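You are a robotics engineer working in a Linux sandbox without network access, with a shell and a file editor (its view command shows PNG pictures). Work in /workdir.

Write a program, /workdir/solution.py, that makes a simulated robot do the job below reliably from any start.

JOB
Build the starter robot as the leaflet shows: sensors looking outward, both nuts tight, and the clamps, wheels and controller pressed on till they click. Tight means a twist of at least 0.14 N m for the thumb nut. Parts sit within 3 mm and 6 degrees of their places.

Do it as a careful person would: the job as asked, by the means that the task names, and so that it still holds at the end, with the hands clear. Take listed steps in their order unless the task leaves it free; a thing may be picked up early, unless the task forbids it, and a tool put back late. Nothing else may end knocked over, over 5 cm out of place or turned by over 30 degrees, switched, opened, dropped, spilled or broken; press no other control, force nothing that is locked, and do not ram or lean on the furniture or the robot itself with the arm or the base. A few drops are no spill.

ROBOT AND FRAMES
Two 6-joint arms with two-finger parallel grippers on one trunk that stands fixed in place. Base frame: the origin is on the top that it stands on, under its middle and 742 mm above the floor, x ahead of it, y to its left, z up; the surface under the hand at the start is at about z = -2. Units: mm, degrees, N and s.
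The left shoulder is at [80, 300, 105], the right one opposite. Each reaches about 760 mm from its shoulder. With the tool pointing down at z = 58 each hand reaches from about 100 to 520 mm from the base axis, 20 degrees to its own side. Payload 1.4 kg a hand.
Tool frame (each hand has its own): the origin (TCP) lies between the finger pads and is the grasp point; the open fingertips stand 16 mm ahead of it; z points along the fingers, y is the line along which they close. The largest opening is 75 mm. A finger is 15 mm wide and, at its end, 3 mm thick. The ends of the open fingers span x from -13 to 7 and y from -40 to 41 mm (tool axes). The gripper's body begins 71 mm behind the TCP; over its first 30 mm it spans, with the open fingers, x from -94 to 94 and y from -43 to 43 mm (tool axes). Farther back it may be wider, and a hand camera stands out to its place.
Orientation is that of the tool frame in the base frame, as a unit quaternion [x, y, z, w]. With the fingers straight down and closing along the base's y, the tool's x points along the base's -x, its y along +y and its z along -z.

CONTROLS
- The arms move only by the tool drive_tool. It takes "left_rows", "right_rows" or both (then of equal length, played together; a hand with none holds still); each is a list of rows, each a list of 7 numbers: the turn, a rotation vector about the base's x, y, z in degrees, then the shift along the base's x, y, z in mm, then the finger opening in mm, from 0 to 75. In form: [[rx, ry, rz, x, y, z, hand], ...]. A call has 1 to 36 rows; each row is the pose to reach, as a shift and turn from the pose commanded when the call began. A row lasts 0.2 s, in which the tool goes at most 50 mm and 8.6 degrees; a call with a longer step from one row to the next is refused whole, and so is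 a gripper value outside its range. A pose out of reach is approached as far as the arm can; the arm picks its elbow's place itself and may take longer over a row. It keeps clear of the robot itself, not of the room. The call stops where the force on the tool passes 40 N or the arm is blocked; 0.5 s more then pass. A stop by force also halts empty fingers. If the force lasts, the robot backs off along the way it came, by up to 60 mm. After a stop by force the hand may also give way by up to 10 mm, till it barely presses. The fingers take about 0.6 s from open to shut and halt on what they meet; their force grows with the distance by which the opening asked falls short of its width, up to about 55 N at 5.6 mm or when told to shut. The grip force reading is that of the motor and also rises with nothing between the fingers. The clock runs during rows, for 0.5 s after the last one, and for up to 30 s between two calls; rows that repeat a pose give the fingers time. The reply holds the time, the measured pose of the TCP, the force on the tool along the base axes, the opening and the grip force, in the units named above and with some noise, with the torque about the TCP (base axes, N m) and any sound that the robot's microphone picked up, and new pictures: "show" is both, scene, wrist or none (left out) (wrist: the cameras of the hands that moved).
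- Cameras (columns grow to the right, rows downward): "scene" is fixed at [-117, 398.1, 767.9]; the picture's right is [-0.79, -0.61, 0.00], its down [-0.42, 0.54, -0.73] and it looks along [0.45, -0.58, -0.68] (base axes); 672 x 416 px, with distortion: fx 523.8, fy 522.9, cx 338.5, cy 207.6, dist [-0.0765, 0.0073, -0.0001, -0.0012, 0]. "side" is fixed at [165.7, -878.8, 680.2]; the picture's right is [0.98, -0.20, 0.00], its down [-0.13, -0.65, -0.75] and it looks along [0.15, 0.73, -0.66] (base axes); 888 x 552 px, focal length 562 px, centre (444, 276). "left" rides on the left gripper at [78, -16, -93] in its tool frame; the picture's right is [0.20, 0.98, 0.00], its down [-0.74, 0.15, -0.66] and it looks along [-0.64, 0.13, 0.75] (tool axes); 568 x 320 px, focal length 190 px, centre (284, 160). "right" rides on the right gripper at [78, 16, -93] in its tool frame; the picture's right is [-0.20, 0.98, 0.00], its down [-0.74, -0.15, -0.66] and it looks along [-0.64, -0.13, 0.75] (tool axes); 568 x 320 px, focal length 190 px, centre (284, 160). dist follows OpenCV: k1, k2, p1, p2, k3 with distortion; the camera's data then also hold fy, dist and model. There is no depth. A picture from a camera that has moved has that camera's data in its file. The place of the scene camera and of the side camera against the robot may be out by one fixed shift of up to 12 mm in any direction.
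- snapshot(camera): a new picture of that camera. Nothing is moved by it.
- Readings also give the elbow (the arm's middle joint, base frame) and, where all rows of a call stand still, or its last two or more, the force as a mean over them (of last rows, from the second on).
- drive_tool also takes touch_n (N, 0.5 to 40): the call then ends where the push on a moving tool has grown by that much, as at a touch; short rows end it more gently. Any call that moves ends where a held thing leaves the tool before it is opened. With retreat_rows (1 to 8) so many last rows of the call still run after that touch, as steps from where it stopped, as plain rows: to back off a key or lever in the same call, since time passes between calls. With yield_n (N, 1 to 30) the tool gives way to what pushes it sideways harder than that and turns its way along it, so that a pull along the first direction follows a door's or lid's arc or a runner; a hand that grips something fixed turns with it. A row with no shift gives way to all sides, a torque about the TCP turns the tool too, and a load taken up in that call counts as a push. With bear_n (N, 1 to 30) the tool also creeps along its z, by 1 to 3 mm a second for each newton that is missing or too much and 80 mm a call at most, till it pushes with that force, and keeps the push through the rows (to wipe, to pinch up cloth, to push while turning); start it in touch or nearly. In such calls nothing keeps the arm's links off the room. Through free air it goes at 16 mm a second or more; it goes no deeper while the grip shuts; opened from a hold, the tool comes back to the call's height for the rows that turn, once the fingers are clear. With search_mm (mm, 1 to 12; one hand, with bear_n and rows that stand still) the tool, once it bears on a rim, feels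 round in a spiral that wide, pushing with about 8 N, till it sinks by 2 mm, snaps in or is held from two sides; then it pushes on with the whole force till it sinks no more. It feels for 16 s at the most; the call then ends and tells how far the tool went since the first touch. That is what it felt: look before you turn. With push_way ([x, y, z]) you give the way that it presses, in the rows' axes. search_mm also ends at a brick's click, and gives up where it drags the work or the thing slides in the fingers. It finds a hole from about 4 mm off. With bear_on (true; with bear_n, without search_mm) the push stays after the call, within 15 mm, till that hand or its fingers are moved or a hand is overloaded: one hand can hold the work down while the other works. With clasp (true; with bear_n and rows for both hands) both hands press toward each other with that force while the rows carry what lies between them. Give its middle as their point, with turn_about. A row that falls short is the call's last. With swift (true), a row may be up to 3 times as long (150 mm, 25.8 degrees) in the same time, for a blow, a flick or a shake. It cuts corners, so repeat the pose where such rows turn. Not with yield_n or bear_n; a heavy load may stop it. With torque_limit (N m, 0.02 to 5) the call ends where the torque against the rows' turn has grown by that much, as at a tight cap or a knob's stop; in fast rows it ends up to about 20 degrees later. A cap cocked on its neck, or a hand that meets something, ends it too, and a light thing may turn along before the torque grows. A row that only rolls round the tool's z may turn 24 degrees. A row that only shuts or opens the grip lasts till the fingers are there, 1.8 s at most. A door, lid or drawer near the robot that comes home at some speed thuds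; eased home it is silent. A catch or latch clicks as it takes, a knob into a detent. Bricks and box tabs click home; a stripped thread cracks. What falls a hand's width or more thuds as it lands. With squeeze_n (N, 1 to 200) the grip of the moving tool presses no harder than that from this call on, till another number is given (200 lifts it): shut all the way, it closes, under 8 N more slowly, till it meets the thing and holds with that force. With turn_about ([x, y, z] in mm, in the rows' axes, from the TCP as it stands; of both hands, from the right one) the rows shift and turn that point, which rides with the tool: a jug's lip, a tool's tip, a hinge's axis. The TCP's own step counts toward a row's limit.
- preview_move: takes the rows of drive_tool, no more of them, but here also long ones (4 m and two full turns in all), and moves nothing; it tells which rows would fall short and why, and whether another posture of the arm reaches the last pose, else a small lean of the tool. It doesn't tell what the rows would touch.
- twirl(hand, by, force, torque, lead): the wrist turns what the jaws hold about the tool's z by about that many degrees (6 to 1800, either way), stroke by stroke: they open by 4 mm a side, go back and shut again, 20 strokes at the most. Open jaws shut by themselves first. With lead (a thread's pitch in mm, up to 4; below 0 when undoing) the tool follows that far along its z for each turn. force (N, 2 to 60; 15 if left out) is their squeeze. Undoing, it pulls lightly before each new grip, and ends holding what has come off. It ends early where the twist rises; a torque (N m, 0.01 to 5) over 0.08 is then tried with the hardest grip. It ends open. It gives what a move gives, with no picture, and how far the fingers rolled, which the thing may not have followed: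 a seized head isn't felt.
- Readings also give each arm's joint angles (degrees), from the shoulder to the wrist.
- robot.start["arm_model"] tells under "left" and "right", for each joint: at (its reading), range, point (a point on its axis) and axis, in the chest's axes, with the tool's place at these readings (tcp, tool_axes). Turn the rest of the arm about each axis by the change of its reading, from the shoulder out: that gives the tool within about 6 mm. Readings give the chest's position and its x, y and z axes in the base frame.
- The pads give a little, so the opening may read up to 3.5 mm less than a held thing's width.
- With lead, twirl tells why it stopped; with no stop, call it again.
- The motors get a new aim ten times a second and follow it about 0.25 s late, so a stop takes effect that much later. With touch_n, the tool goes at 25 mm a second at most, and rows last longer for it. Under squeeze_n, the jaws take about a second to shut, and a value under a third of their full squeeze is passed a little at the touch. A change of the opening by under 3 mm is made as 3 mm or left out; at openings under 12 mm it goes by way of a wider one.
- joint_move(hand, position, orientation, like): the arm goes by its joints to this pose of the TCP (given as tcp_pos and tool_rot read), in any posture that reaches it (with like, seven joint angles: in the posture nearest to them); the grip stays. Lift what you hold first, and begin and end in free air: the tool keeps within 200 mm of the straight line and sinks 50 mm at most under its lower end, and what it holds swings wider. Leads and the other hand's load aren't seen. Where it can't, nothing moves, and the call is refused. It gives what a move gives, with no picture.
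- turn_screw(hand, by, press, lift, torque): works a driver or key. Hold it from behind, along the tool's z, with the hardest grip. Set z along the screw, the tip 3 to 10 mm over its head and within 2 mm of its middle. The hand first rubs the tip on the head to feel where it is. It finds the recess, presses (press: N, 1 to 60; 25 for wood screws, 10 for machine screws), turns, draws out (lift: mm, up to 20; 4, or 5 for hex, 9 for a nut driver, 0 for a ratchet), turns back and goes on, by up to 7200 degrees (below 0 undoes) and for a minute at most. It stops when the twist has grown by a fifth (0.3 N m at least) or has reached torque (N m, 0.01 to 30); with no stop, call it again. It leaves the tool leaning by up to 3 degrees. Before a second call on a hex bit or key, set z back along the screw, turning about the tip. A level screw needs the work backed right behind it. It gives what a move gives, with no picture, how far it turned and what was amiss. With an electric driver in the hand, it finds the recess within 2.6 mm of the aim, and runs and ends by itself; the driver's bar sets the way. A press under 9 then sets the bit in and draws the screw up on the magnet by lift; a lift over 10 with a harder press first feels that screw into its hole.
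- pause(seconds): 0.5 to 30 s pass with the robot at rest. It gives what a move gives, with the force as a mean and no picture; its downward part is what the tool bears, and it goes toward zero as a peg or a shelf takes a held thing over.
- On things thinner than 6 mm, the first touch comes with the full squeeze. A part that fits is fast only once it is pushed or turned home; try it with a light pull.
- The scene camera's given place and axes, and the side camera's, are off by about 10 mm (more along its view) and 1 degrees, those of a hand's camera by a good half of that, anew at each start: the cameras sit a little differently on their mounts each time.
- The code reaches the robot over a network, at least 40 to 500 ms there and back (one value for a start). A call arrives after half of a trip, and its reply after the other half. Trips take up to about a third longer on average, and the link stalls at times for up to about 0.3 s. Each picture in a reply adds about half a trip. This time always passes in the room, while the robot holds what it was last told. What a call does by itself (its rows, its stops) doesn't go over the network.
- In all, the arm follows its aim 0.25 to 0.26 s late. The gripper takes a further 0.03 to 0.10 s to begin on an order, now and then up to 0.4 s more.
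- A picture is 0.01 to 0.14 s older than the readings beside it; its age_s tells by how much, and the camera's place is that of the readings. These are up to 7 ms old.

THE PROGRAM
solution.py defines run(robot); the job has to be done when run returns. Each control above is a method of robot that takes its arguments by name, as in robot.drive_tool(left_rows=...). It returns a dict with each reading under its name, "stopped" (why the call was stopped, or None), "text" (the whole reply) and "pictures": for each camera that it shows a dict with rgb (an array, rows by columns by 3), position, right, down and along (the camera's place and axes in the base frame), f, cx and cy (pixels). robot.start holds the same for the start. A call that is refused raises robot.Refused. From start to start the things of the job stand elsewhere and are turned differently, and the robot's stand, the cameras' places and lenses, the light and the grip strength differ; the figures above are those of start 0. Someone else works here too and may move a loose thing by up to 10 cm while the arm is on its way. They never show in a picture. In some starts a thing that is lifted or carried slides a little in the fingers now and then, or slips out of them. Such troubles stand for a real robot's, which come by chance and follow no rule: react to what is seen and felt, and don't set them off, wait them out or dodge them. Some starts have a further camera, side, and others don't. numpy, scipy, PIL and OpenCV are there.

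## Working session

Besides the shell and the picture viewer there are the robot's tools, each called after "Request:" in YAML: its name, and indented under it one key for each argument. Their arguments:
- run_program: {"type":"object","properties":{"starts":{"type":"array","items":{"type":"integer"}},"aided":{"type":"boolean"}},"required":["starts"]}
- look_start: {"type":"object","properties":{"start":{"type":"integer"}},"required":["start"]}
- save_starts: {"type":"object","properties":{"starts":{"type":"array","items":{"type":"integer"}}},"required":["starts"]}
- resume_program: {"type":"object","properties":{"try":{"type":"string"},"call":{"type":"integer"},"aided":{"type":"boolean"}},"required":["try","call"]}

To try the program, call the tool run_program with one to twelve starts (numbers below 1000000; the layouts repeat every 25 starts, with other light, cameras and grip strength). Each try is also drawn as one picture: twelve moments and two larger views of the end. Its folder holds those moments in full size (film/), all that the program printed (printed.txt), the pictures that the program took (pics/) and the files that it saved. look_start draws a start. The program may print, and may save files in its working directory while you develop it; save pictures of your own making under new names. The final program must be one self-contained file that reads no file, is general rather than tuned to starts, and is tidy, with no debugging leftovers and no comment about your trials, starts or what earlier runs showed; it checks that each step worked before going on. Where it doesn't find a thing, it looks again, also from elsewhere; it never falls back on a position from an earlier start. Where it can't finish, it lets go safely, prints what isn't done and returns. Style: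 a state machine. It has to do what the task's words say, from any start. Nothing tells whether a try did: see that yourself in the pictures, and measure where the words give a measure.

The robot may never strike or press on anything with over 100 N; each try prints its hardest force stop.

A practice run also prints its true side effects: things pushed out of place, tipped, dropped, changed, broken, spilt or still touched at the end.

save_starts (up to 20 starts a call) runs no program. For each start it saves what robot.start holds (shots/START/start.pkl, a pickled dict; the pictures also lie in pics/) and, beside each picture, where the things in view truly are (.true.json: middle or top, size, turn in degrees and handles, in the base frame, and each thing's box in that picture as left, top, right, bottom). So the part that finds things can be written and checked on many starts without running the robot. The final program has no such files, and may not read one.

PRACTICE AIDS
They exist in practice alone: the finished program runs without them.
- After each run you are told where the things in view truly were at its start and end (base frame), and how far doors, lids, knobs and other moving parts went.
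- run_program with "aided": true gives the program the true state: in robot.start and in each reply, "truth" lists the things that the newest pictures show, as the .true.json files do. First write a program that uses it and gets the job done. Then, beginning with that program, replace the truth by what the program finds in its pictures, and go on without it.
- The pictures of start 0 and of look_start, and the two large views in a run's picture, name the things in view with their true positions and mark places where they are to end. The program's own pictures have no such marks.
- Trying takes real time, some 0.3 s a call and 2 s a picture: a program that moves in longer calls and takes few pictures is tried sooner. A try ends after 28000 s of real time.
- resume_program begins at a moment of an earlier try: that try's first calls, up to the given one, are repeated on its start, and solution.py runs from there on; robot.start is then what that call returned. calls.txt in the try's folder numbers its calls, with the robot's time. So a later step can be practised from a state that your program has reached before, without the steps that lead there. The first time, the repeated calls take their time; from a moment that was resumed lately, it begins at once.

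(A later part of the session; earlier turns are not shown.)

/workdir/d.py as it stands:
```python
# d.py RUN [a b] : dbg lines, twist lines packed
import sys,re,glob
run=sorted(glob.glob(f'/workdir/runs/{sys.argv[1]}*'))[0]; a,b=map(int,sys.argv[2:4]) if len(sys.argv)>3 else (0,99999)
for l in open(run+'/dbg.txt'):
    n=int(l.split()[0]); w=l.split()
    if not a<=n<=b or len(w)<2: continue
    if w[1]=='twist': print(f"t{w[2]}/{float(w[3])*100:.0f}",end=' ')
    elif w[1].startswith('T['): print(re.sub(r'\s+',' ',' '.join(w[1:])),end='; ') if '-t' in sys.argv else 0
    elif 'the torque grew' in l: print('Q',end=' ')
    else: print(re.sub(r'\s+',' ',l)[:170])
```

```bash
cd /workdir && cat src/k_skills.py
```

```text
# ------------------------------------------------------------------ taking, setting down and fitting parts

HARDEST, GENTLE = 32.0, 4.0
HOME, BESIDE, CREEP = 1.7, 5.5, 1.0


def scatter(count):
    """The points of a spiral that fills the plane evenly, from its middle out."""
    return np.sqrt(count) * np.cos(2.4 * count + np.array([0, np.pi / 2, 0]))


class Handler(Planner):
    aside = trim = np.zeros(3)

    def watch(self, arm, reply, thing, first=False):
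        """Takes in a picture that has to show the thing, and what the arm holds."""
        supports = self.look(arm, reply, thing)
        if first and thing is not self.chassis and supports[thing]:
            if (half := self.half_turn(arm, Picture(reply["pictures"][arm.hand]), thing)) is not None:
                self.turn_about(thing, half)
                raise Trouble(f"the {thing.kind.name} faces the other way")
        for wanted in (arm.held, thing):
            if wanted and supports[wanted] * (2 if wanted is arm.held else self.lenience(wanted.kind)) < SEEN:
                raise Lost(wanted)
        return supports

    def straddle(self, thing, stance, pose):
        """Brings the open fingers round the pinch of a stance at a pose in the frame of a thing."""
        arm, pinch = stance.arm, stance.grasp.pinch

        def tool(back):
            return self.over_floor(self.pose(thing) @ pose @ stance.twin @ stance.grasp.tool, pinch) @ shift(z=-back)

        self.watch(arm, self.travel(arm, arm.posture(tool(HOVER)), stance.gap, show="wrist"), thing, first=True)
        self.watch(arm, arm.move(tool(30), 12, show="wrist"), thing)
        arm.settle(tool(22), 2.5)
        self.watch(arm, arm.move(tool(11), 5, show="wrist"), thing)
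        if not arm.settle(tool(CREEP)) < 6:
            raise Trouble(f"something keeps the fingers from the {thing.kind.name}")

    def pick(self, thing, stance):
        arm, pinch = stance.arm, stance.grasp.pinch
        self.straddle(thing, stance, SAME)
        self.look(arm, arm.grip(pinch.width + 5, show="wrist"), thing)
        arm.grip(0, squeeze_n=45 if thing.kind.solid is NUT else 30)
        if arm.gap > pinch.width + 3:
            arm.grip(stance.gap)
            arm.settle(shift(z=3.5) @ arm.tool)
            arm.grip(0)
        pads = shift(z=-PAD) @ inv(arm.tool) @ self.pose(thing) @ stance.twin @ stance.grasp.tool @ shift(z=PAD)
        if not -4 < arm.gap - pinch.width < 2:
            arm.grip(stance.gap)
            raise Lost(thing)
        self.odd *= 1 - around(self.middle(thing), 25)
        if thing.kind.name + " stand" in KINDS and thing.offset is SAME:
            self.things.append(Thing(KINDS[thing.kind.name + " stand"], thing.place, SAME))
        pads = to_pose(to_step(pads) * (0, 1, 0, 1, 0, 1))
        arm.held, arm.grasp, thing.place = thing, stance.grasp, None
        arm.first_hold = thing.offset = shift(z=PAD) @ pads @ shift(z=-PAD) @ inv(stance.grasp.tool)
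        arm.move(shift(z=12) @ arm.tool @ shift(z=-3), 5)
        self.watch(arm, arm.move(shift(z=10) @ arm.tool @ shift(z=-25), show="wrist"), thing)
        log(" picked", round(arm.gap - pinch.width, 1), to_step(thing.offset @ stance.grasp.tool))

    def release(self, arm, width):
        """Opens the fingers as far as leaves them the most room on both their sides."""
        arm.held, obstacles = None, self.obstacles(arm.held)
        gap = max(np.ceil(width + np.arange(1.2, 10)),
                  key=lambda gap: min(self.clearance(arm, arm.tool, gap, obstacles), (gap - width) / 2) - abs(gap - width - 5) / 50)
        arm.grip(gap)
        log(" release", gap - width, round(arm.gap - gap, 1))
        if arm.gap < gap - 1:
            self.work_loose(arm, width)

    def work_loose(self, arm, width):
        """Frees fingers that have opened against something: tries smaller openings till the chassis stays behind as they rise."""
        start, play = arm.tool, arm.gap - width
        for share in (0.7, 0.95, 0.4):
            arm.grip(0)
            before = self.touch_look(arm, arm.grip(width + 0.2 + share * play, show="wrist"))[self.chassis]
            if self.touch_look(arm, arm.move(start @ shift(z=-13), 4, show="wrist"))[self.chassis] >= 0.75 * before:
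                return
            arm.move(start, 4)

    def height(self, thing):
        """How far over the table a thing's lowest point is."""
        return carry(self.pose(thing), thing.kind.solid.corners)[:, 2].min() - self.world.table

    def set_down(self, thing, stance):
        """Puts the held part on the table at a station."""
        arm, station = stance.arm, stance.station

        def tool(height):
            return shift(z=height) @ station.pose @ stance.twin @ inv(thing.offset)

        self.watch(arm, self.travel(arm, arm.joints_for(tool(40)), show="wrist"), thing)
        self.watch(arm, arm.move(tool(9), 10, show="wrist"), thing)
        arm.move(tool(4), 3)
        lag = arm.lag
        arm.move(shift(z=-self.height(thing) - 4) @ arm.tool, 2.5)
        arm.ease((lag + arm.lag) / 2)
        log(" set", round(self.height(thing), 1))
        if self.height(thing) > 4 + 2 * self.setbacks:
            self.odd += (self.shown + 1) * around(self.middle(thing), 15)
            raise Trouble(f"something lies where the {thing.kind.name} was to be put")
        lies = shift(*self.middle(thing)[:2] - carry(station.lies, thing.kind.solid.middle)[:2]) @ station.lies
        arm.grip(0, squeeze_n=GENTLE)
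        thing.place, thing.offset = self.world.new_place(), station.rest
        self.world.put(thing.place, lies @ inv(station.rest), (3, 3, 4))
        self.release(arm, stance.grasp.pinch.width)
        arm.ease(lag)
        self.look_after(arm, self.withdraw(arm), thing)

    def look_after(self, arm, reply, thing):
        """Sees how a part lies that was let go on the table, if need be from other sides too."""
        self.upset.add(thing.kind)
        support = self.look(arm, reply, thing)[thing]
        if support < WELL_SEEN:
            log(" looking after", thing.kind.name)
            thing.belief, thing.lead = 0.3, 0
            self.unseen += 3 * around(self.middle(thing), 40)
            self.world.loosen(thing.place, (8, 8, 20))
            self.survey([thing.kind], 4, lambda: thing.sure)
            if support > SEEN and all(length(self.middle(other) - self.middle(thing)) > 45 for other in self.all_of(thing.kind)):
                thing.belief = 0.5
                self.things.append(thing)

    def slide(self, here, there):
        """Slides the chassis over the table by a part of it."""
        arm, start, pinch = here.arm, self.pose(self.chassis), here.grasp.pinch
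        offset = inv(start) @ here.station.pose
        self.straddle(self.chassis, here, offset)
        arm.grip(0, squeeze_n=20)
        start, goal, lag = self.pose(self.chassis), there.station.pose @ inv(offset), arm.lag
        hold, count = inv(start) @ arm.tool, int(np.abs(apart(start, goal)).max() / 4) + 2
        postures = [arm.joints_for(between(start, goal, share) @ hold) for share in np.linspace(0, 1, count)]
        arm.send([joints + lag + arm.strain(joints, self.world.tool(arm.hand, joints)[:3, 3], (0, 0, -2)) for joints in postures])
        self.world.put(self.chassis.place, arm.tool @ inv(hold), (3, 3, 4))
        self.release(arm, max(arm.gap + 1, pinch.width))
        arm.ease(lag)
        self.watch(arm, self.withdraw(arm), self.chassis)

    def drag(self, thing, stance, step):
        """Draws a part over the table, pinched by the very fingertips."""
        arm = stance.arm
        self.straddle(thing, stance, inv(self.pose(thing)) @ stance.station.pose)
        lag, start = arm.lag, arm.tool
        arm.grip(0, squeeze_n=20)
        if arm.gap > 2:
            arm.play(arm.line(shift(*step) @ arm.tool, 4))
        self.world.put(thing.place, shift(*apart(start, arm.tool)[3:5]) @ self.world.pose(thing.place), (4, 4, 12))
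        log(" dragged", arm.gap, step, apart(start, arm.tool)[3:])
        arm.move(shift(z=start[2, 3] - arm.tool[2, 3] - 3) @ arm.tool, 2.5)
        arm.grip(0, squeeze_n=GENTLE)
        arm.grip(stance.gap)
        arm.ease(lag)
        self.look_after(arm, arm.move(shift(z=25) @ arm.tool @ shift(z=-20), 8, show="wrist"), thing)

    def rake(self, thing, stance, step):
        """Lowers a fingertip behind a part and pushes that over the table."""
        arm, middle = stance.arm, self.middle(thing)

        def tool(up, back=0):
            return shift(*self.middle(thing) - middle + (0, 0, up)) @ self.over_floor(stance.tool, stance.grasp.pinch) @ shift(z=-back)

        self.look(arm, self.travel(arm, arm.posture(tool(15, HOVER)), stance.gap, show="wrist"), thing)
        self.look(arm, arm.move(tool(15, 25), 8, show="wrist"), thing)
        for up in (14, 0):
            arm.settle(tool(up), 2.5)
        arm.move(shift(*3 * unit(step)) @ tool(-3), 2.5)
        arm.play(arm.line(shift(*step) @ arm.tool, 4))
        self.world.put(thing.place, shift(*0.6 * step) @ self.world.pose(thing.place), (6, 6, 15))
        log(" raked", step)
        self.look_after(arm, arm.move(shift(z=25) @ arm.tool @ shift(z=-20), 8, show="wrist"), thing)

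    def aim(self, seat, height, snuggle=-1.0):
        """The shift of a part that is so far short of its seat, and so far toward a wall that guides it in."""
        return np.dot((height, snuggle), (seat.way, seat.wall)) + np.cross(seat.way, self.aside) + self.trim

    def seat_tool(self, thing, stance, *shortfall):
        """The tool's pose with the held part short of its seat."""
        seat = stance.station.seat
        return self.pose(self.chassis) @ shift(*self.aim(seat, *shortfall)) @ seat.pose @ stance.twin @ inv(thing.offset)

    def seat_error(self, thing, stance):
        """The turn and shift of the held part from its seat, in the chassis' axes."""
        middle = shift(*thing.kind.solid.middle)
        return apart(stance.station.seat.pose @ stance.twin @ middle, inv(self.pose(self.chassis)) @ self.pose(thing) @ middle)

    def seat_height(self, thing, stance):
        return self.seat_error(thing, stance)[3:] @ stance.station.seat.way

    def feel_table(self, thing, stance):
        """Stands a held wheel on the table before its shaft, where it is at the shaft's height."""
        arm, seat = stance.arm, stance.station.seat
        for height in (12, 3):
            self.watch(arm, arm.move(shift(z=height) @ self.seat_tool(thing, stance, seat.entry + 7), 6, show="wrist"), self.chassis)
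        lag = arm.lag
        arm.move(shift(z=-self.seat_error(thing, stance)[5] - 5) @ arm.tool, 2.5)
        self.watch(arm, arm.ease(lag, show="wrist"), self.chassis)
        self.trim = np.array([0, 0, self.seat_error(thing, stance)[5] + 0.5])
        log(" table", self.trim, arm.force, truth(self, thing, stance))

    def line_up(self, thing, stance):
        """Brings the held part to just short of where it meets its seat."""
        arm, seat = stance.arm, stance.station.seat
        if seat.hold == "shaft":
            self.feel_table(thing, stance)
        for height in (9, 4.5, 1.8, 4, 1.8, 4, 1.8)[bool(self.aside.any() or self.trim.any()):]:
            self.watch(arm, arm.move(self.seat_tool(thing, stance, seat.entry + height), 6, show="wrist"), self.chassis)
            miss = self.seat_error(thing, stance)[3:] - self.aim(seat, seat.entry)
            if height < 2 and length(np.cross(miss, seat.way)) < 0.8:
                break
        if length(miss) > 7:
            raise Awkward(f"something is in the way of the {thing.kind.name}")
        log(" above", self.seat_error(thing, stance), truth(self, thing, stance))

    def touch_look(self, arm, reply, *fitted):
        """Takes in a picture after a touch that may have shifted the chassis."""
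        self.world.loosen(self.chassis.place, 1.5)
        return self.look(arm, reply, self.chassis, *fitted, slips=SLIPS[:2])

    def sink(self, thing, stance, lag):
        """Lets the held part into its seat as far as it goes under a light push; gives how far it has yet to go."""
        arm, seat, before = stance.arm, stance.station.seat, np.inf
        while seat.snug - 1 < (height := self.seat_height(thing, stance)) < before - 1:
            snuggle = -1 if height > seat.entry - 1.3 else 2.5 * (height > seat.snug + 0.5)
            before, postures = height, arm.line(self.seat_tool(thing, stance, min(height, seat.entry + 1) - 5, snuggle), 2)
            self.touch_look(arm, arm.send(np.add(postures + postures[-1:], lag), show="wrist"))
            log("  in", self.seat_error(thing, stance), arm.force, truth(self, thing, stance))
        return height

    def felt_miss(self, thing, stance):
        """The shift from its seat of a held part that rests on a rim, whose height tells how far it is from the camera."""
        arm, seat, axes = stance.arm, stance.station.seat, self.pose(self.chassis)[:3, :3]
        ray = unit(self.middle(thing) - arm.camera[:3, 3]) @ axes
        ray *= ray @ seat.way / ((ray @ seat.way) ** 2 + 0.1)
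        rise = np.clip(min(np.subtract((*seat.rims, seat.snug), self.seat_height(thing, stance)), key=abs), -4, 4)
        slight = np.clip(rise, -1.3, 1.3)
        if abs(rise) < 4 and seat.way[2]:
            step = shift(*(rise - slight) * axes @ ray @ arm.tool[:3, :3])
            arm.first_hold, thing.offset = step @ arm.first_hold, step @ thing.offset
        return self.seat_error(thing, stance)[3:] - self.trim + slight * ray * (abs(rise) < 4) * seat.way[2]

    def sweep(self, thing, stance, count):
        """Slides the held part, which rests on a rim, across the middle of its seat, each time a little differently."""
        arm, seat, start, axes = stance.arm, stance.station.seat, stance.arm.tool, self.pose(self.chassis)[:3, :3]
        miss, borne = self.felt_miss(thing, stance) + 0.3 * scatter(count + 0.1), arm.force[2]
        snuggle = 1.5 * np.sign(seat.entry - 1.3 - miss @ seat.way)
        across = axes @ (np.cross(seat.way, np.cross(seat.way, miss)) + np.multiply(seat.wall, snuggle))
        for _ in range(9):
            arm.play(arm.line(shift(*unit(across) * 2.2) @ arm.tool, 1.2))
            if apart(start, arm.tool)[3:] @ unit(across) > length(across) + 0.9 or arm.force[2] > borne + 4:
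                break
        log("  wiggled", self.seat_error(thing, stance), arm.force, truth(self, thing, stance))

    def press(self, arm, seat, lag, force):
        """Presses with about this force, or less if the chassis slides away, and lets off again; gives the force to try next."""
        foot, before, joints = carry(self.pose(self.chassis), seat.foot), arm.tool, arm.joints
        lead = arm.strain(joints, foot, self.pose(self.chassis)[:3, :3] @ seat.push)

        def dragged():
            return (carry(arm.tool @ inv(before), foot) - foot)[:2]

        for stage in [*range(13, int(force) - 2, 7)] * bool(seat.slant) + [force]:
            arm.ease(joints + lag + stage * lead - arm.joints)
            if length(dragged()) > 8:
                break
        felt = length(arm.force)
        reply = arm.ease(lag, show="wrist")
        if length(dragged()) > 3:
            self.world.put(self.chassis.place, shift(*dragged()) @ self.pose(self.chassis), 2)
        self.touch_look(arm, reply)
        return min(stage * min(1.35, HARDEST / (felt + 1)), 1.15 * HARDEST)

    def insert(self, thing, stance, attempt):
        """Feels the held part into its seat and presses it, if it is pressed from above; gives whether it is in."""
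        arm, seat = stance.arm, stance.station.seat
        lag, force, presses = arm.lag, 15 if seat.snug else 6, 0
        for count in range(7):
            height = self.sink(thing, stance, lag)
            astray = count == 0 and self.seat_error(thing, stance)[3:] @ seat.wall < -1
            if not seat.short and height < seat.snug + 2.5 and not astray:
                harder = self.press(arm, seat, lag, force)
                log("  pushed", self.seat_error(thing, stance), round(force), truth(self, thing, stance))
                height = self.seat_height(thing, stance)
                if height < seat.snug + 1.2:
                    force, presses = harder, presses + 1
                thing.home = self.clicked if seat.hold else height < HOME and presses >= seat.presses[0]
            if length(np.cross(self.seat_error(thing, stance)[3:], seat.way)) > BESIDE and not self.clicked:
                return self.back_out(thing, stance, lag)
            guided = (seat.short or height > seat.snug + 2.5) and self.guided(thing, stance, count)
            if (thing.home or guided or presses == seat.presses[1] or count > 1 + presses or
                    (seat.short and height < self.deepest(thing, stance) + 1.2)):
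                break
            if height > max(HOME, seat.snug - 1.5):
                self.sweep(thing, stance, count + 2 * attempt)
        arm.ease(lag)
        return thing.home or guided or height < self.deepest(thing, stance) + 1.5 + attempt * (not seat.snug)

    def back_out(self, thing, stance, lag):
        """Draws a held part that has gone down beside its seat straight out again."""
        arm, seat, thing.home = stance.arm, stance.station.seat, False
        way = self.pose(self.chassis)[:3, :3] @ seat.way * (seat.entry + 6 - self.seat_height(thing, stance))
        log("  beside")
        arm.ease(lag)
        arm.move(shift(*way) @ arm.tool, 4)
        return False

    def guided(self, thing, stance, sweeps):
        """Whether the held part is so far in, or so well lined up, that it slides on by itself once it is let go."""
        seat, miss = stance.station.seat, self.seat_error(thing, stance)[3:]
        return miss @ seat.way < seat.rims[-1] - 6.5 or (seat.hold == "hooks" and sweeps > 0 and miss[2] < 9.5 and abs(miss[0]) < 0.8)

    def deepest(self, thing, stance):
        """How far short of its seat the held part is when it binds, or when the fingers meet what is built."""
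        arm, seat, built = stance.arm, stance.station.seat, [(part.kind, self.pose(part)) for part in self.fitted]
        return next((height for height in np.arange(seat.snug, seat.snug + 4, 0.5)
                     if self.clearance(arm, self.seat_tool(thing, stance, height), arm.gap, built) > -0.5), seat.snug)

    def withdraw(self, arm):
        """Draws the opened fingers out of the work."""
        goal = arm.tool @ shift(z=-45)
        reply = arm.move(goal, 8, show="wrist")
        return arm.move(goal, 8, show="wrist") if reply["stopped"] else reply

    def fit(self, thing, stance):
        """Puts the held part into its seat and lets go."""
        arm, seat = stance.arm, stance.station.seat
        self.clicked, self.aside, self.trim = False, np.zeros(3), np.zeros(3)
        hover = shift(z=25) @ self.seat_tool(thing, stance, seat.entry + 3)
        self.watch(arm, self.travel(arm, arm.joints_for(hover), show="wrist"), self.chassis)
        for attempt in range(6):
            self.aside = 0.6 * scatter(attempt) * (-1) ** self.setbacks
            self.line_up(thing, stance)
            if attempt == 5:
                raise Trouble(f"the {thing.kind.name} does not go in")
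            if self.insert(thing, stance, attempt):
                break
        height = 0 if thing.home else min(self.seat_height(thing, stance), seat.snug + 3)
        thing.place, thing.offset, thing.seat = self.chassis.place, shift(*np.multiply(seat.way, height)) @ seat.pose, seat
        thing.tries = 0
        self.fitted.append(thing)
        self.release(arm, stance.grasp.pinch.width)
        self.inspect(arm, thing)

    def inspect(self, arm, thing):
        """Draws the hand off a fitted part and sees whether that is in its seat, and how deep."""
        support, seat = self.touch_look(arm, self.withdraw(arm), thing)[thing], thing.seat
        thing.tries += 1
        if thing.kind is KINDS["motor"]:
            thing.home = support > 0.4 and -2 < thing.proud < 1.1 + 0.3 * thing.tries
        elif not seat.hold:
            thing.home = (support > 0.36 or thing.tries > 1) and abs(thing.proud) < HOME + 0.2 + 0.3 * (thing.tries + thing.home)
        elif seat.hold != "thread":
            thing.home = self.clicked or (thing.tries > 3 and support > SEEN and abs(thing.proud) < 1)
        log(" fitted", thing.kind.name, thing.home, round(thing.proud, 1), round(support, 2), truth(self, thing))
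        wedged = seat.snug and not seat.hold and thing.tries > 2 and support > SEEN and thing.proud < seat.snug + 0.8
        if thing.home or wedged:
            thing.home, thing.doubtful, thing.offset = True, thing.proud > 3, seat.pose
        elif support < SEEN / 2 and thing.tries > 2:
            raise Lost(thing)
```

```bash
cd /workdir && cat src/ib_survey.py && cat src/c_shapes.py | sed -n 1,74p
```

```text
# ------------------------------------------------------------------ looking over the table

CELLS = np.mgrid[-90:900:25, -750:751:25, 10:11].reshape(3, -1).T.astype(float)
NARROW = 14.0
CLEAR_FIND, LEAFLET_FOUND = 0.38, 150


def stated_camera(data):
    pose = shift(*data["position"])
    pose[:3, :3] = Rotation.from_matrix(np.c_[data["right"], data["down"], data["along"]]).as_matrix()
    return pose


def around(point, width):
    """A bell of height 1 over the cells of the table."""
    return np.exp(-0.5 * (length(CELLS[:, :2] - point[:2]) / width) ** 2)


class Surveyor(Watcher):
    def __init__(self, robot):
        super().__init__(robot)
        self.leaflet, self.unseen, self.fitted, self.used = None, np.ones(len(CELLS)), [], []
        self.odd, self.shown = np.zeros((2, len(CELLS)))
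        self.views = [(arm, arm.joints, self.picture(arm, robot.start)) for arm in self.arms]

    def middle(self, thing):
        return carry(self.pose(thing), thing.kind.solid.middle)

    def all_of(self, kind):
        return [thing for thing in self.things if thing.kind is kind]

    def loose(self, thing):
        return bool(thing.kind.colours) and not thing.seat and not self.holder(thing)

    def forget(self, thing):
        """Drops what is known of a thing and of what is fitted on it, and draws the next looks to where it was."""
        self.unseen += 3 * around(self.middle(thing), 70)
        gone = [thing] + self.fitted * (thing.kind is KINDS["chassis"])
        self.things = [other for other in self.things if other not in gone]

    def unexplained(self):
        """For each cell of the table, how much of it doesn't look bare though no known thing is near."""
        outlines = np.vstack([carry(self.pose(thing), thing.kind.skeleton) for thing in self.things if not self.holder(thing)])
        return self.odd / (self.shown + 0.3) * (KDTree(outlines[:, :2]).query(CELLS[:, :2])[0] > 25)

    def hand_views(self):
        return [(picture, self.world.tool(arm.hand, joints) @ arm.mount) for arm, joints, picture in self.views]

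    def locate_leaflet(self):
        """Finds the leaflet in the first pictures, or else with the arms tucked in and turned to and fro."""
        fixed = [data for camera, data in self.robot.start["pictures"].items() if camera not in HANDS]
        for swing in (None, 0, 35, -35, 70):
            for arm in self.arms * (swing is not None):
                goal = folded(self.views[HANDS.index(arm.hand)][1][0] + max(swing, 0) * INWARD[arm.hand], roll=swing)
                reply = self.follow(arm, postures_between(arm.hand, arm.joints, goal, 30), NARROW, show="both")
                self.views.append((arm, arm.joints, self.picture(arm, reply)))
                fixed[0] = reply["pictures"]["scene"]
            pose, score = find_leaflet([(Picture(data), stated_camera(data)) for data in fixed] + self.hand_views())
            if score > LEAFLET_FOUND:
                self.leaflet, self.leeway = self.add(KINDS["leaflet"], SAME, pose, 0), 45
                return
        raise Trouble("the leaflet was not found")

    def crowding(self, arm, postures):
        """How near to the leaflet, and to the walls behind it, an arm comes on its way through these postures."""
        links = [carry(inv(self.pose(self.leaflet)), link_points(arm.hand, joints)[7:]) for joints in postures]
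        nearness = 130 - np.array([(LEAFLET.distance(points, 130), SURROUNDINGS.distance(points, 130)) for points in links])
        return nearness[:, 0].max() ** 3 / 60 + nearness[-1] @ nearness[-1] + 8 * abs(postures[-1][0] - arm.joints[0])

    def leave_leaflet(self, arm):
        """Takes a hand that starts near the leaflet straight away from its side or its face, and draws the arm in."""
        if self.clearance(arm, arm.tool, arm.gap, self.obstacles()) < 10:
            leaflet = self.pose(self.leaflet)
            along, back, _ = carry(inv(leaflet), arm.tool[:3, 3])
            away = leaflet[:3, :3] @ ((55 * np.sign(along), -8, 0) if back > 20 else (0, -50, 0))
            arm.move(shift(*away) @ arm.tool, 12, opening=NARROW)
            ways = [postures_between(arm.hand, arm.joints, folded(arm.joints[0] + swing, fold), 25)
                    for swing in range(-30, 31, 10) for fold in (DRAWN_IN, TUCKED)]
            self.follow(arm, min(ways, key=lambda postures: self.crowding(arm, postures)))

    def leaflet_shown(self, picture, camera):
        """How much of the leaflet's print a hand's camera has before it, above the fingers."""
        view = inv(camera) @ self.pose(self.leaflet) @ turn(x=60)
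        points = carry(view, np.mgrid[-200:201:40, 20:300:40, 0:1].reshape(3, -1).T)
        shown = (points[:, 2] > 20) & picture.holds(picture.project(points)) & (points[:, 1] < np.abs(points[:, 0]))
        return shown @ np.clip(-unit(points) @ view[:3, 2], 0, 0.5)

    def refine_leaflet(self, leeway):
        """Fits the leaflet to the best views of it; from then on the arms give it this leeway."""
        views = sorted(self.hand_views(), key=lambda view: -self.leaflet_shown(*view))
        pose, score = find_leaflet(views[:7], self.pose(self.leaflet))
        if score > LEAFLET_FOUND:
            self.world.put(self.leaflet.place, pose, 0)
            self.leeway = min(self.leeway, leeway)
        log("leaflet", pose[:2, 3], round(yaw_of(pose)), round(score))

    def kit_area(self, points):
        """How likely a part is to lie at these points: the kit is spread in front of the leaflet and beside it."""
        along, back, _ = np.moveaxis(carry(inv(self.pose(self.leaflet)), points), -1, 0)
        return (np.clip((590 - np.abs(along)) / 170, 0, 1) * np.clip((560 + back) / 160, 0, 1) *
                (back < np.where(np.abs(along) < 200, 20, 170)))

    def sharpness(self, arm, tool):
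        """For each cell of the table, how well the hand's camera shows it from this pose, from 0 to 1."""
        picture, view, hand = self.views[HANDS.index(arm.hand)][2], inv(tool @ arm.mount), inv(arm.mount)
        points = carry(view, CELLS)
        seen = (points[:, 2] > 20) & picture.holds(picture.project(points), 22) & (length(points) < FARTHEST + 40)
        scene = [(fingers(NARROW + 10), hand), (fingers(0), hand), (housing(arm.hand, NARROW), hand), (FIXTURES, view),
                 (LEAFLET, view @ self.pose(self.leaflet))]
        seen[seen] = render(scene, points[seen] / points[seen, 2:], np.zeros(3))[0] < 0
        return seen * np.clip((FARTHEST + 40 - length(points)) / 150, 0, 1)

    def viewpoints(self):
        """The poses from which the table can be looked at, each with its arm and what it shows of the table and of the leaflet."""
        found, obstacles = [], self.obstacles()
        stances = [(reach, 105, 0, roll) for reach in (170, 250, 330, 410) for roll in (-100, -50, 0, 50, 100)]
        stances += [(reach, height, tilt, roll) for reach, height, tilt in ((490, 105, -15), (580, 105, -35))
                    for roll in (-80, -35, 0, 35, 80)]
        for arm, swing, (reach, height, tilt, roll) in itertools.product(self.arms, range(-75, 106, 15), stances):
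            tool = (shift(*BASE[arm.hand][:2], height) @ turn(z=swing * INWARD[arm.hand]) @ shift(reach) @
                    turn(y=tilt) @ DOWN @ turn(z=roll))
            if (self.kit_area(tool[:3, 3]) > 0 and joint_room(arm.joints_for(tool)) > 2 and
                    self.clearance(arm, tool, NARROW, obstacles) > 12):
                found.append((arm, tool, np.r_[self.sharpness(arm, tool), self.leaflet_shown(self.views[0][2], tool @ arm.mount)]))
        return found

    def likely_rests(self, kind):
        """Parts lie as they were laid out till one is upset; none is on a stand once all its stands are empty."""
        stands = self.all_of(KINDS.get(kind.name + " stand"))
        return kind.rests[len(stands) >= kind.count:] if kind in self.upset else [SAME]

    def lenience(self, kind):
        """By what factor an upset part may look less like itself, the longer it gives trouble."""
        return 1 + 0.12 * min(self.setbacks, 4) * (kind in self.upset)

    def spot(self, arm, picture):
        """The clear finds of a picture, no two at one place, and the kinds looked for; doubtful ones draw the next looks."""
        chassis = KINDS["chassis"]
        built = [thing for thing in self.things if thing.seat or self.holder(thing) or thing is self.leaflet]
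        built += self.all_of(chassis) * any(thing.seat for thing in built)
        robot = [(FIXTURES, inv(arm.camera)), (HAND.solid, inv(arm.camera) @ self.other(arm).tool)]
        view = Overhead(picture, arm.camera, self.world.table, self.scene(arm, built) + robot, self.kit_area)
        kinds = [kind for kind in KINDS.values() if kind.colours and sum(thing.kind is kind for thing in built) < kind.count]
        if self.fitted and chassis in kinds:
            pieces = CHASSIS.pieces + [piece for thing in self.fitted for piece in placed(thing.offset, thing.kind.solid.pieces)]
            colours = [BLUE, *{thing.kind.colours[0] for thing in self.fitted} - {BLACK, CREAM}]
            finds = [replace(find, kind=chassis, support=find.support * (1 + len(self.fitted) / 60))
                     for find in view.finds(replace(chassis, solid=Solid(pieces), colours=colours), [SAME])]
            kinds = [chassis]
        else:
            finds = [replace(find, support=find.support * self.lenience(kind), hue=find.hue + 2 * self.lenience(kind) - 2)
                     for kind in kinds for find in view.finds(kind, self.likely_rests(kind))]
        clear = []
        for find in sorted(finds, key=lambda find: -find.score - find.support - min(find.kind.solid.radius, 30) / 100):
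            if any(length(unit(find.middle) * length(other.middle) - other.middle) <
                   0.75 * max(find.kind.solid.radius, min(other.kind.solid.radius, 45)) for other in clear):
                continue
            if find.support > CLEAR_FIND and find.shown > 0.7 and find.hue > 0:
                clear.append(find)
            elif find.support > 0.3 and find.hue > 0.3 and len(self.all_of(find.kind)) < find.kind.count:
                self.unseen *= 1 + 3 * around(carry(arm.camera, find.middle), 20)
        return clear, view, kinds

    def surprise(self, arm, find, thing):
        """The slopes, weight and size of the turn and shift from where a thing is expected to a find."""
        middle, found = self.middle(thing), arm.camera @ find.pose
        slopes = self.world.slopes(arm.hand, arm.joints, thing.place, shift(*middle))[2:]
        sight_line, period = np.r_[0, unit(carry(arm.camera, find.middle) - arm.camera[:3, 3])], thing.kind.period(find.rest)
        yaw = (yaw_of(found @ inv(self.pose(thing))) + period / 2) % period - period / 2
        alike = find.rest is thing.offset and abs(yaw) < 30
        weight = np.diag([alike * (period > 45) / 7 ** 2, *[1 / 2.5 ** 2] * 3]) - np.outer(sight_line, sight_line) / 2.51 ** 2
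        return slopes, weight, np.r_[yaw, carry(arm.camera, find.middle) - middle], alike

    def oddness(self, arm, find, thing):
        slopes, weight, miss, _ = self.surprise(arm, find, thing)
        return miss @ np.linalg.solve(np.eye(4) + weight @ slopes @ self.world.cov @ slopes.T, weight @ miss)

    def credit(self, arm, find, thing):
        """Learns from a find that shows this thing."""
        slopes, weight, miss, alike = self.surprise(arm, find, thing)
        self.world.learn(slopes, weight, weight @ miss)
        worth = np.clip((find.support - 0.3) / 0.15, 0, 1.5) * min(250 / length(find.middle), 1) ** 2
        thing.belief, thing.lead = min(thing.belief + worth, 2.3), min(thing.lead + (1 if alike else -1) * find.lead * worth, 0.3)
        if thing.lead < 0:
            thing.offset, thing.lead = find.rest, -thing.lead
            self.world.put(thing.place, arm.camera @ find.pose @ inv(find.rest), (3, 3, 7))

    def scan(self, arm, reply):
        """Takes in the parts that the picture of a reply shows, and doubts those that it should show and doesn't."""
        picture = self.picture(arm, reply)
        self.views.append((arm, arm.joints, picture))
        self.unseen *= 1 - 0.8 * self.sharpness(arm, arm.tool)
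        finds, view, kinds = self.spot(arm, picture)
        self.odd, self.shown = view.clutter(CELLS) + (self.odd, self.shown)
        missed = [thing for thing in self.things if self.loose(thing) and thing.kind in kinds]
        while finds:
            pairs = [(self.oddness(arm, find, thing), find, thing) for find in finds for thing in missed if thing.kind is find.kind]
            _, find, thing = min(pairs + [(20, finds[0], None)], key=lambda pair: pair[0])
            finds.remove(find)
            missed = [other for other in missed if other is not thing]
            self.credit(arm, find, thing or self.add(find.kind, find.rest, arm.camera @ find.pose, (200, 200, 40)))
        for thing in missed:
            thing.belief -= 0.7 * view.shows(carry(inv(arm.camera), self.middle(thing)))
        self.weed(missed)

    def weed(self, missed):
        """Forgets things that are disbelieved, one too many of their kind, or a piece of a larger one."""
        for kind in KINDS.values():
            ranked = sorted(self.all_of(kind), key=lambda thing: -thing.belief - 9 * (not self.loose(thing)) + 0.1 * (thing in missed))
            larger = [other for other in self.things if other.kind.solid.radius > kind.solid.radius + 5 and other.belief > 1]
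            for index, thing in enumerate(ranked):
                within = any(other.kind.solid.distance(carry(inv(self.pose(other)), [self.middle(thing)]), 9) < 3 and
                             (other not in missed or thing in missed) for other in larger)
                if self.loose(thing) and (thing.belief < 0 or within or (index >= kind.count and ranked[kind.count - 1].sure)):
                    self.things.remove(thing)

    def lacking(self, kinds):
        return [kind for kind in kinds if sum(thing.sure for thing in self.all_of(kind)) < kind.count]

    def at_hand(self, kind):
        """Whether a loose part of this kind is known for sure."""
        return any(thing.sure and self.loose(thing) for thing in self.all_of(kind))

    def unused(self, tool):
        """Whether the table has not been looked at from about this pose lately."""
        return all(length(apart(tool, old)) > 30 for old in self.used[-70:])

    def survey(self, kinds, looks, enough=lambda: False):
        """Looks from one place after another till all parts of these kinds are known for sure, or enough is."""
        for count in range(looks):
            if not self.lacking(kinds) or enough():
                break
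            if self.leeway and count in (3, 6, 10):
                self.refine_leaflet(60 / count)
            if count in (0, 3, 6, 10):
                viewpoints = self.viewpoints()
            interest = self.unseen * self.kit_area(CELLS) * np.maximum(40 * self.unexplained() - 5, 1)
            interest *= any(len(self.all_of(kind)) < kind.count for kind in kinds)
            interest += sum(4 * around(self.middle(thing), 15) for thing in self.things if thing.kind in kinds and not thing.sure)
            interest = np.r_[interest, 3 * (self.leeway > 30)]
            arm, tool, _ = max(viewpoints, key=lambda view: view[2] @ interest * self.unused(view[1]))
            self.used.append(tool)
            with contextlib.suppress(Trouble):
                self.scan(arm, self.travel(arm, arm.joints_for(tool), None if arm.held else NARROW, show="wrist"))


# ------------------------------------------------------------------ the shapes of the kit, as they lie on the table

BLUE, NAVY, GREEN, JADE, RED = (0.28, 0.53, 1.02), (0.27, 0.3, 0.62), (0.2, 0.72, 0.36), (0.36, 0.84, 0.5), (1.1, 0.2, 0.24)
ORANGE, YELLOW, GOLD, BRASS, BRONZE = (1.25, 0.62, 0.22), (1.3, 1.05, 0.2), (1.6, 1.25, 0.6), (1.0, 0.74, 0.26), (0.62, 0.47, 0.17)
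WHITE, CREAM, STEEL, GLINT = (1.3, 1.3, 1.3), (1.25, 1.23, 1.15), (0.9, 0.9, 0.92), (1.9, 1.9, 1.9)
GREY, DARK, BLACK, SPOKES = (0.62, 0.62, 0.6), (0.33, 0.33, 0.35), (0.24, 0.23, 0.24), (1.25, 0.98, 0.85)

PLATE = 12.2
AXLE = 27.6
POSTS = ((26.1, 6.6), (-26.1, 6.6), (33.05, 48.7), (-33.05, 48.7))
SLOTS = (shift(0, -52.55), shift(32.05, -42.5) @ turn(z=45), shift(-32.05, -42.5) @ turn(z=-45))
ALONG_X = turn(y=90)

CHASSIS = Solid(paired([rod(*POSTS[2], 5, (0, PLATE - 3.5), DARK, 6)]) + placed(shift(z=PLATE), [
    prism([(-45.9, 59.5), (-45.9, -43.5), (-29.9, -59.5), (29.9, -59.5), (45.9, -43.5), (45.9, 59.5)], (-3.5, 0), BLUE),
    box((-5.75, 5.75), (AXLE - 11.05, AXLE + 11.05), (0, 9.5), BLUE),
    *placed(shift(y=-17.45), rim(22.5, 11.5, 2.3, (0, 4.3), BLUE)),
    *[piece for slot in SLOTS for piece in placed(slot, rim(7.2, 2.75, 2.6, (0, 7.9), BLUE))],
    *paired([*[box(xs, (AXLE + side * 8.4, AXLE + side * 11.15), (0, 6.8), BLUE)
               for xs in ((5.75, 16.4), (31.6, 45.5)) for side in (-1, 1)],
             box((42.4, 45.5), (AXLE - 8.4, AXLE + 8.4), (0, 5.1), BLUE),
             rod(*POSTS[0], 2.4, (0, 29), STEEL, 10), cone(*POSTS[0], (2.4, 1.3), (29, 31), STEEL, 10),
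             rod(*POSTS[2], 2.4, (0, 35), STEEL, 10), cone(*POSTS[2], (2.4, 1.5), (35, 37.3), STEEL, 10)])]))
MOTOR = Solid(placed(shift(z=8) @ ALONG_X, [
    box((-7.2, 7.2), (-7.2, 7.2), (-18.2, -16.2), BLACK), box((-7.5, 7.5), (-7.5, 7.5), (-16.2, 3.4), STEEL),
    box((-8, 8), (-8, 8), (3.4, 18.1), BRASS), rod(0, 0, 1.4, (18.1, 33), GLINT, 8)]))
CLAMP = Solid([box((-9.4, -6.5), (-11.45, 11.45), (0, 13.8), ORANGE),
               *[box((-6.5, 9.4), (side * 8.35, side * 11.45), (0, 13.8), ORANGE) for side in (-1, 1)]])
WHEEL = Solid(placed(shift(z=24) @ ALONG_X, [
    rod(0, 0, 20, (-5.4, 5.4), BLACK, 24), rod(0, 0, 16, (-5.9, 0), CREAM, 24), rod(0, 0, 16, (0, 5.9), SPOKES, 24),
    rod(0, 0, 2.8, (-5.92, -5.9), DARK, 12)]))
HUB = np.array([carry(shift(5.9, 0, 24) @ turn(x=angle), (0, 0, radius)) for radius in (7, 11) for angle in range(0, 360, 6)])
BATTERY = Solid([box((-21.9, 21.9), (-11, 11), (0, 15), YELLOW), box((-17, 17), (-8, 8), (15, 15.02), WHITE)])
SENSOR = Solid([box((-7, 7), (-2.5, 2.5), (0, 8), BLACK), box((-9, 9), (-3.9, 3.9), (8, 28), BLACK),
                box((-8.8, 8.8), (3.9, 4.1), (8.2, 27.8), GREEN),
                *ball(4.5, -5.9, 18.6, 3.4, RED), *ball(-4.5, -5.9, 18.6, 3.4, WHITE)])
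SPACER = Solid([rod(0, 0, 6, (0, 23.9), CREAM), rod(0, 0, 2.9, (23.9, 23.92), GREY, 12)])
DECK = Solid([box((-41.9, 41.9), (-27.9, 27.9), (12, 14), JADE), prism([(-5.5, -20.2), (0, -26.8), (5.5, -20.2)], (14, 14.02), WHITE),
              *paired([box((4.8, 10.4), (-17.3, 17.5), (14, 21.6), BLACK), box((21.6, 32.1), (-6.8, 5.2), (14, 15.5), DARK),
                       rod(37.2, -2, 2.5, (14, 19.6), STEEL, 10),
                       *[rod(x, y - AXLE, radius, (14, top), colour, 12) for x, y in POSTS[::2]
                         for radius, top, colour in ((4.85, 14.02, BRONZE), (2.8, 14.04, GREY))]])])
NUT = Solid([rod(0, 0, 5.8, (0, 5.6), BRONZE), rod(0, 0, 11, (5.6, 15), BRASS, 20), rod(0, 0, 2.5, (15, 15.02), BLACK, 12),
             rod(0, 0, 5.6, (-0.02, 0), GOLD), rod(0, 0, 2.9, (-0.04, -0.02), BLACK, 12)])
CONTROLLER = Solid([box((-10.5, 10.5), (-19, 19), (8.3, 9.9), NAVY), box((-7, 7), (-13, 5.1), (9.9, 18.8), STEEL),
                    box((-4, 4), (13.7, 19.5), (9.9, 12.9), WHITE),
                    *paired([box((7, 8.1), (-16.1, 14.2), (0, 5.9), BRONZE), box((6.4, 8.8), (-16.1, 14.3), (5.9, 8.3), BLACK)])])
STRIP = Solid([box((-70, 70), (-18, 18), (0, 2), WHITE),
               *[piece for x in (-52, 0, 52) for piece in placed(shift(x), rim(7.8, 3, 2.6, (2, 8), WHITE))]])
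WHEEL_STAND = Solid([box((-18, 18), (-24, 24), (0, 3), WHITE), box((-9, 9), (-16, 16), (3, 12), WHITE)])
DECK_STAND = Solid([rod(0, 0, 42, (0, 12), WHITE)])
LEAFLET = Solid([(np.array([[(x, 0, 0), (x, 190, 0), (x, 152, 264)] for x in (-214, 214)], float), CREAM)])

# ------------------------------------------------------------------ the gripper, in the tool's frame

MOUNTS = {"left": to_pose([-34.2, -28.0, 74.85, 78.2, -15.5, -92.3]), "right": to_pose([-29.45, -36.05, 96.8, 78.8, 15.9, -93.4])}
FINGER_RINGS = np.array([[(front, inner, z), (front - 0.04 * (outer - inner), outer, z), (back, outer, z), (back, inner, z)]
                         for z, front, back, inner, outer in ((16, 6.15, -5.05, -0.1, 2.85), (-10.9, 6.58, -30.07, 0.85, 7.4),
                                                              (-53.1, 7.18, -69.32, 4.1, 24.9), (-60.9, 7.29, -76.57, 4.7, 24.85))])
FINGER_PADDING = np.dstack([np.outer((-1.6, -8, -8, -8), (0, 0, 1, 1)), np.outer((0, 2.2, 0, 0), (0, 1, 1, 0)), np.zeros((4, 4))])


def fingers(gap, padded=False):
    rings = FINGER_RINGS + padded * FINGER_PADDING
    finger = placed(shift(y=gap / 2), [(rings[index:index + 2], DARK) for index in range(3)])
    return Solid(finger + placed(np.diag([1.0, -1, 1, 1]), finger))


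def housing(hand, gap):
    side = 1 if hand == "left" else -1
    return Solid([box((-88, -6), (-48, 48), (-100, -63), DARK),
                  box((-18, 13), (side * (gap / 2 + 29), side * (gap / 2 - 30)), (-75, -55), DARK)])
```

```bash
cd /workdir && python3 d.py 057_start93 2>&1 | cut -c1-220 | head -40; echo; python3 d.py 057_start124 2>&1 | cut -c1-220 | grep -v "^ *[0-9]* *  " | head -40
```

```text
7 leaflet [550. 119.2] -7 277 
10 leaflet [558.3 122.5] -5 398 
14 leaflet [563.3 142.3] -3 378 
59 leaflet [558.5 130.6] -4 534 
59 TROUBLE Awkward('no hand gets at the place of the motor') [('choose', 2915), ('choose', 2646), ('plan', 2064)] 
59 TROUBLE Trouble('the chassis cannot be brought to a handier place') [('shift_chassis', 2702), ('plan_slide', 1996)] 
59 TROUBLE Awkward('no hand gets at the place of the motor') [('choose', 2915), ('choose', 2646), ('plan', 2064)] 
59 TROUBLE Trouble('the chassis cannot be brought to a handier place') [('shift_chassis', 2702), ('plan_slide', 1996)] 
59 TROUBLE Awkward('no hand gets at the place of the motor') [('choose', 2915), ('choose', 2646), ('plan', 2064)] 
59 TROUBLE Trouble('the chassis cannot be brought to a handier place') [('shift_chassis', 2702), ('plan_slide', 1996)] 
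59 TROUBLE Awkward('no hand gets at the place of the motor') [('choose', 2915), ('choose', 2646), ('plan', 2064)] 
59 TROUBLE Awkward('no hand gets at the place of the motor') [('choose', 2915), ('choose', 2646), ('plan', 2064)] 
59 TROUBLE Awkward('no hand gets at the place of the motor') [('choose', 2915), ('choose', 2646), ('plan', 2064)] 
59 TROUBLE Awkward('no hand gets at the place of the motor') [('choose', 2915), ('choose', 2646), ('plan', 2064)] 
59 TROUBLE Awkward('no hand gets at the place of the motor') [('choose', 2915), ('choose', 2646), ('plan', 2064)] 

11 leaflet [597.9 61.5] -141 161 
15 leaflet [598.5 67.2] -141 244 
20 leaflet [599. 72.8] -140 293 
50 leaflet [592.9 67.6] -140 150 
50 plan motor 6 left [403.8 175.1] [411.9 60.9] [0, 0] 
59 picked -0.8 [-0. -0.1 0.1 0.2 -0.1 1.8] 
64 above [-0.1 -0. -0.3 0.6 0.2 10.8] T[414, 24, 22]42/0 [ 1 0 10]/90 
65 in [-0.1 -0.1 -0.4 0.2 0.1 5.5] [-0.1 -0.4 -0.4] T[414, 24, 22]42/0 [1 0 5]/90 
66 in [ 0.1 -0.1 0. -0.3 0.3 1.8] [ 2.5 -2.6 1.9] T[414, 24, 22]42/0 [0 0 1]/90 
67 in [ 0. -0.1 -0.2 -0.4 0.1 -0.2] [-1.6 1.3 2.6] T[414, 24, 22]42/0 [ 1 0 -1]/90 
69 pushed [ 0.6 0.2 0. -0.4 0.1 -0.3] 15 T[413, 24, 22]42/0 [ 1 0 -1]/90 
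71 release 3.0 0.2 
72 fitted motor True 0.4 0.57 T[414, 24, 22]41/0 [-1 0 -1]/90 
72 plan motor 6 left [207. 92.6] [376.4 28.9] [0, 0] 
81 picked -0.8 [ 0.1 -0.1 -0.2 0.4 0. 0.6] 
85 above [-0. -0. 0.2 -1.2 -0.2 11.4] T[414, 24, 22]41/0 [-2 -1 11]/90 
86 in [-0.2 -0. -0.4 -0.9 -0.6 5.5] [ 1.1 -1.2 0.8] T[414, 24, 22]41/0 [-2 -2 5]/90 
87 in [-0.2 0.2 -0.3 0.8 -0. 3.2] [ 0.4 -1.5 1.1] T[414, 24, 22]41/0 [ 0 -1 3]/90 
88 in [-0.3 0.2 -0.4 0.7 0. 2.5] [0.5 0. 4. ] T[414, 24, 22]41/0 [0 0 2]/90 
90 pushed [-0.1 0. -0.6 0.7 0. -0.7] 15 T[414, 24, 22]41/0 [ 0 0 -1]/90 
92 release 2.0 0.1 
93 fitted motor True -0.8 0.54 T[414, 24, 22]41/0 [ 0 0 -1]/90 
93 plan clamp 31 right [300.5 -72. ] [380.1 170.1] [22, -45] 
105 picked -1.1 [ 0. 0. 0. -1.1 -0.2 3.8] 
111 set -0.3 
113 release 8.0 0.4 
115 plan clamp 5 left [384.1 171.9] [370.7 25. ] [0, 0] 
127 picked -0.7 [ 0. -0. 0. 0.1 -0. 0.7] 
131 above [-0. -0. -0. -0.1 -0.1 18.6] T[414, 24, 22]41/0 [-1 0 19]/0 
132 in [-0.1 -0.1 0.1 -0.2 -1. 12.3] [ 1.8 -0.6 0.3] T[414, 24, 22]41/0 [-1 -1 13]/0 
133 in [ 0.1 0. -0.1 -0.2 -0.3 5. ] [-2.5 2.8 -1.9] T[414, 24, 22]41/0 [-1 0 6]/0 
134 in [-0.2 -0. -0. 0.1 -0.7 1.8] [ 2. -1.1 3. ] T[413, 24, 22]41/0 [0 0 3]/0 
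136 release 5.199999999999999 0.1 
137 fitted clamp False 1.6 0.7 T[413, 24, 22]41/0 [0 0 1]/0 
145 > heard: snap 
146 pressed 32 [0.3 0.8 1.8] T[413, 24, 22]41/0 [0 0 0]/0 
147 fitted clamp True 0.4 0.59 T[413, 24, 22]41/0 [0 0 0]/0 
181 TROUBLE Trouble('no clamp was found') [('seek_part', 2666)] 
186 > right hand out of reach, approached as far as the arm can: row 5 (row 5: the arm would meet the other arm; short by 14.0 mm and 6.0 degrees) 
219 TROUBLE Trouble('no clamp was found') [('seek_part', 2666)] 
```

View /workdir/runs/057_start93/film.png

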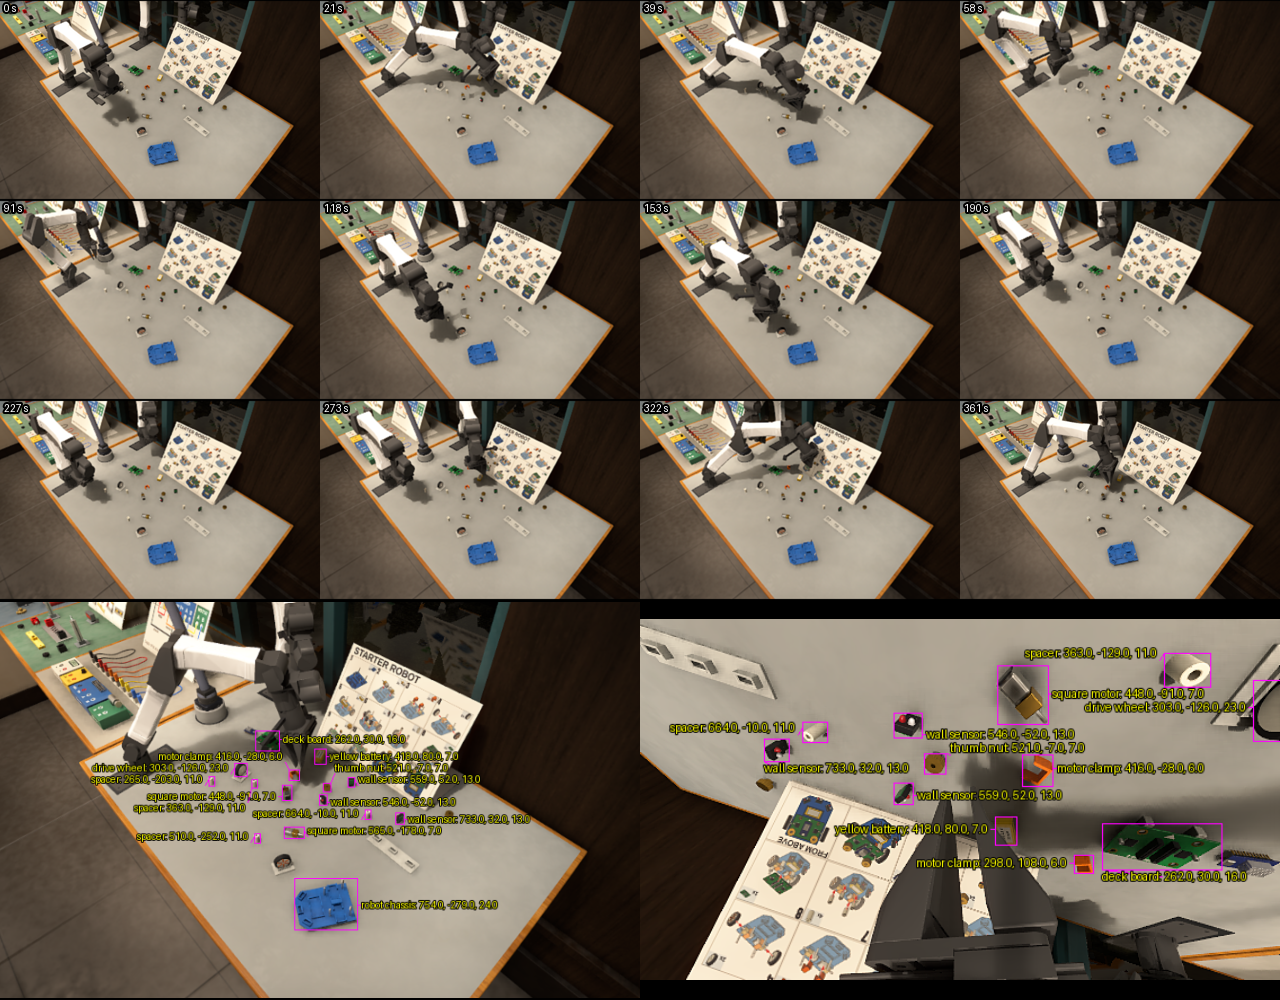

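```bash
cd /workdir && ls shots | sort -n | tr '\n' ' ' | cut -c1-900; echo; ls t_far*.py; cat t_far.py | head -30; ls shots/200 shots/200/pics; head -c 600 shots/200/pics/*scene*.true.json
```

```text
0 1 2 3 4 5 6 7 8 9 10 11 12 13 14 15 16 17 18 19 20 21 22 23 24 25 26 27 28 29 30 31 32 33 34 35 36 37 38 39 40 41 42 43 44 45 46 47 48 49 57 82 200 201 202 203 204 205 206 207 208 209 210 211 212 213 214 215 216 217 218 219 220 221 222 223 224 225 226 227 228 229 230 231 232 233 234 235 236 237 238 239 240 241 242 243 244 245 246 247 248 249 250 251 252 253 254 255 256 257 258 259 1007 1009 500004 500014 500024 

t_far.py
t_far2.py
import json,glob,numpy as np,sys
def things(s):
    out={}
    for f in glob.glob(f'shots/{s}/pics/*.true.json'):
        j=json.load(open(f)); j=j if isinstance(j,list) else j.get('things',j)
        for t in j: out[(t['name'],tuple(t.get('centre',t.get('top',[0,0,0]))))]=t
    return out
S=sorted(int(s.split('/')[1]) for s in glob.glob('shots/*'))
for lay in range(25):
  row=[]
  for s in [s for s in S if s%25==lay]:
    r=sorted([(min(np.hypot(c[0]-60,c[1]-y) for y in (300,-300)),n.split()[-1]) for (n,c) in things(s) if 'leaflet' not in n])
    row.append(f"{s}: "+' '.join(f'{n}{d:.0f}' for d,n in r if d>615 or d<140))
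  print(' | '.join(row))
shots/200:
pics
start.pkl

shots/200/pics:
000_left.json
000_left.png
000_left.true.json
000_right.json
000_right.png
000_right.true.json
000_scene.json
000_scene.png
000_scene.true.json
000_side.json
000_side.png
000_side.true.json
{"time_s": 0.0, "things": [{"name": "robot chassis", "centre": [287.0, -230.0, 23.0], "size": [92.0, 119.0, 49.0], "yaw": -11.0, "tilt": 0, "foot_top_z": [-2.0, 47.0], "box": [329, 201, 396, 253]}, {"name": "square motor", "centre": [230.0, -117.0, 6.0], "size": [16.0, 16.0, 51.0], "yaw": 81.0, "tilt": 90, "foot_top_z": [-2.0, 14.0], "box": [351, 262, 372, 282]}, {"name": "square motor", "centre": [390.0, -251.0, 6.0], "size": [16.0, 16.0, 51.0], "yaw": 130.0, "tilt": 90, "foot_top_z": [-2.0, 14.0], "box": [325, 191, 334, 211]}, {"name": "spacer", "centre": [449.0, -366.0, 10.0], "size": [12.0
```

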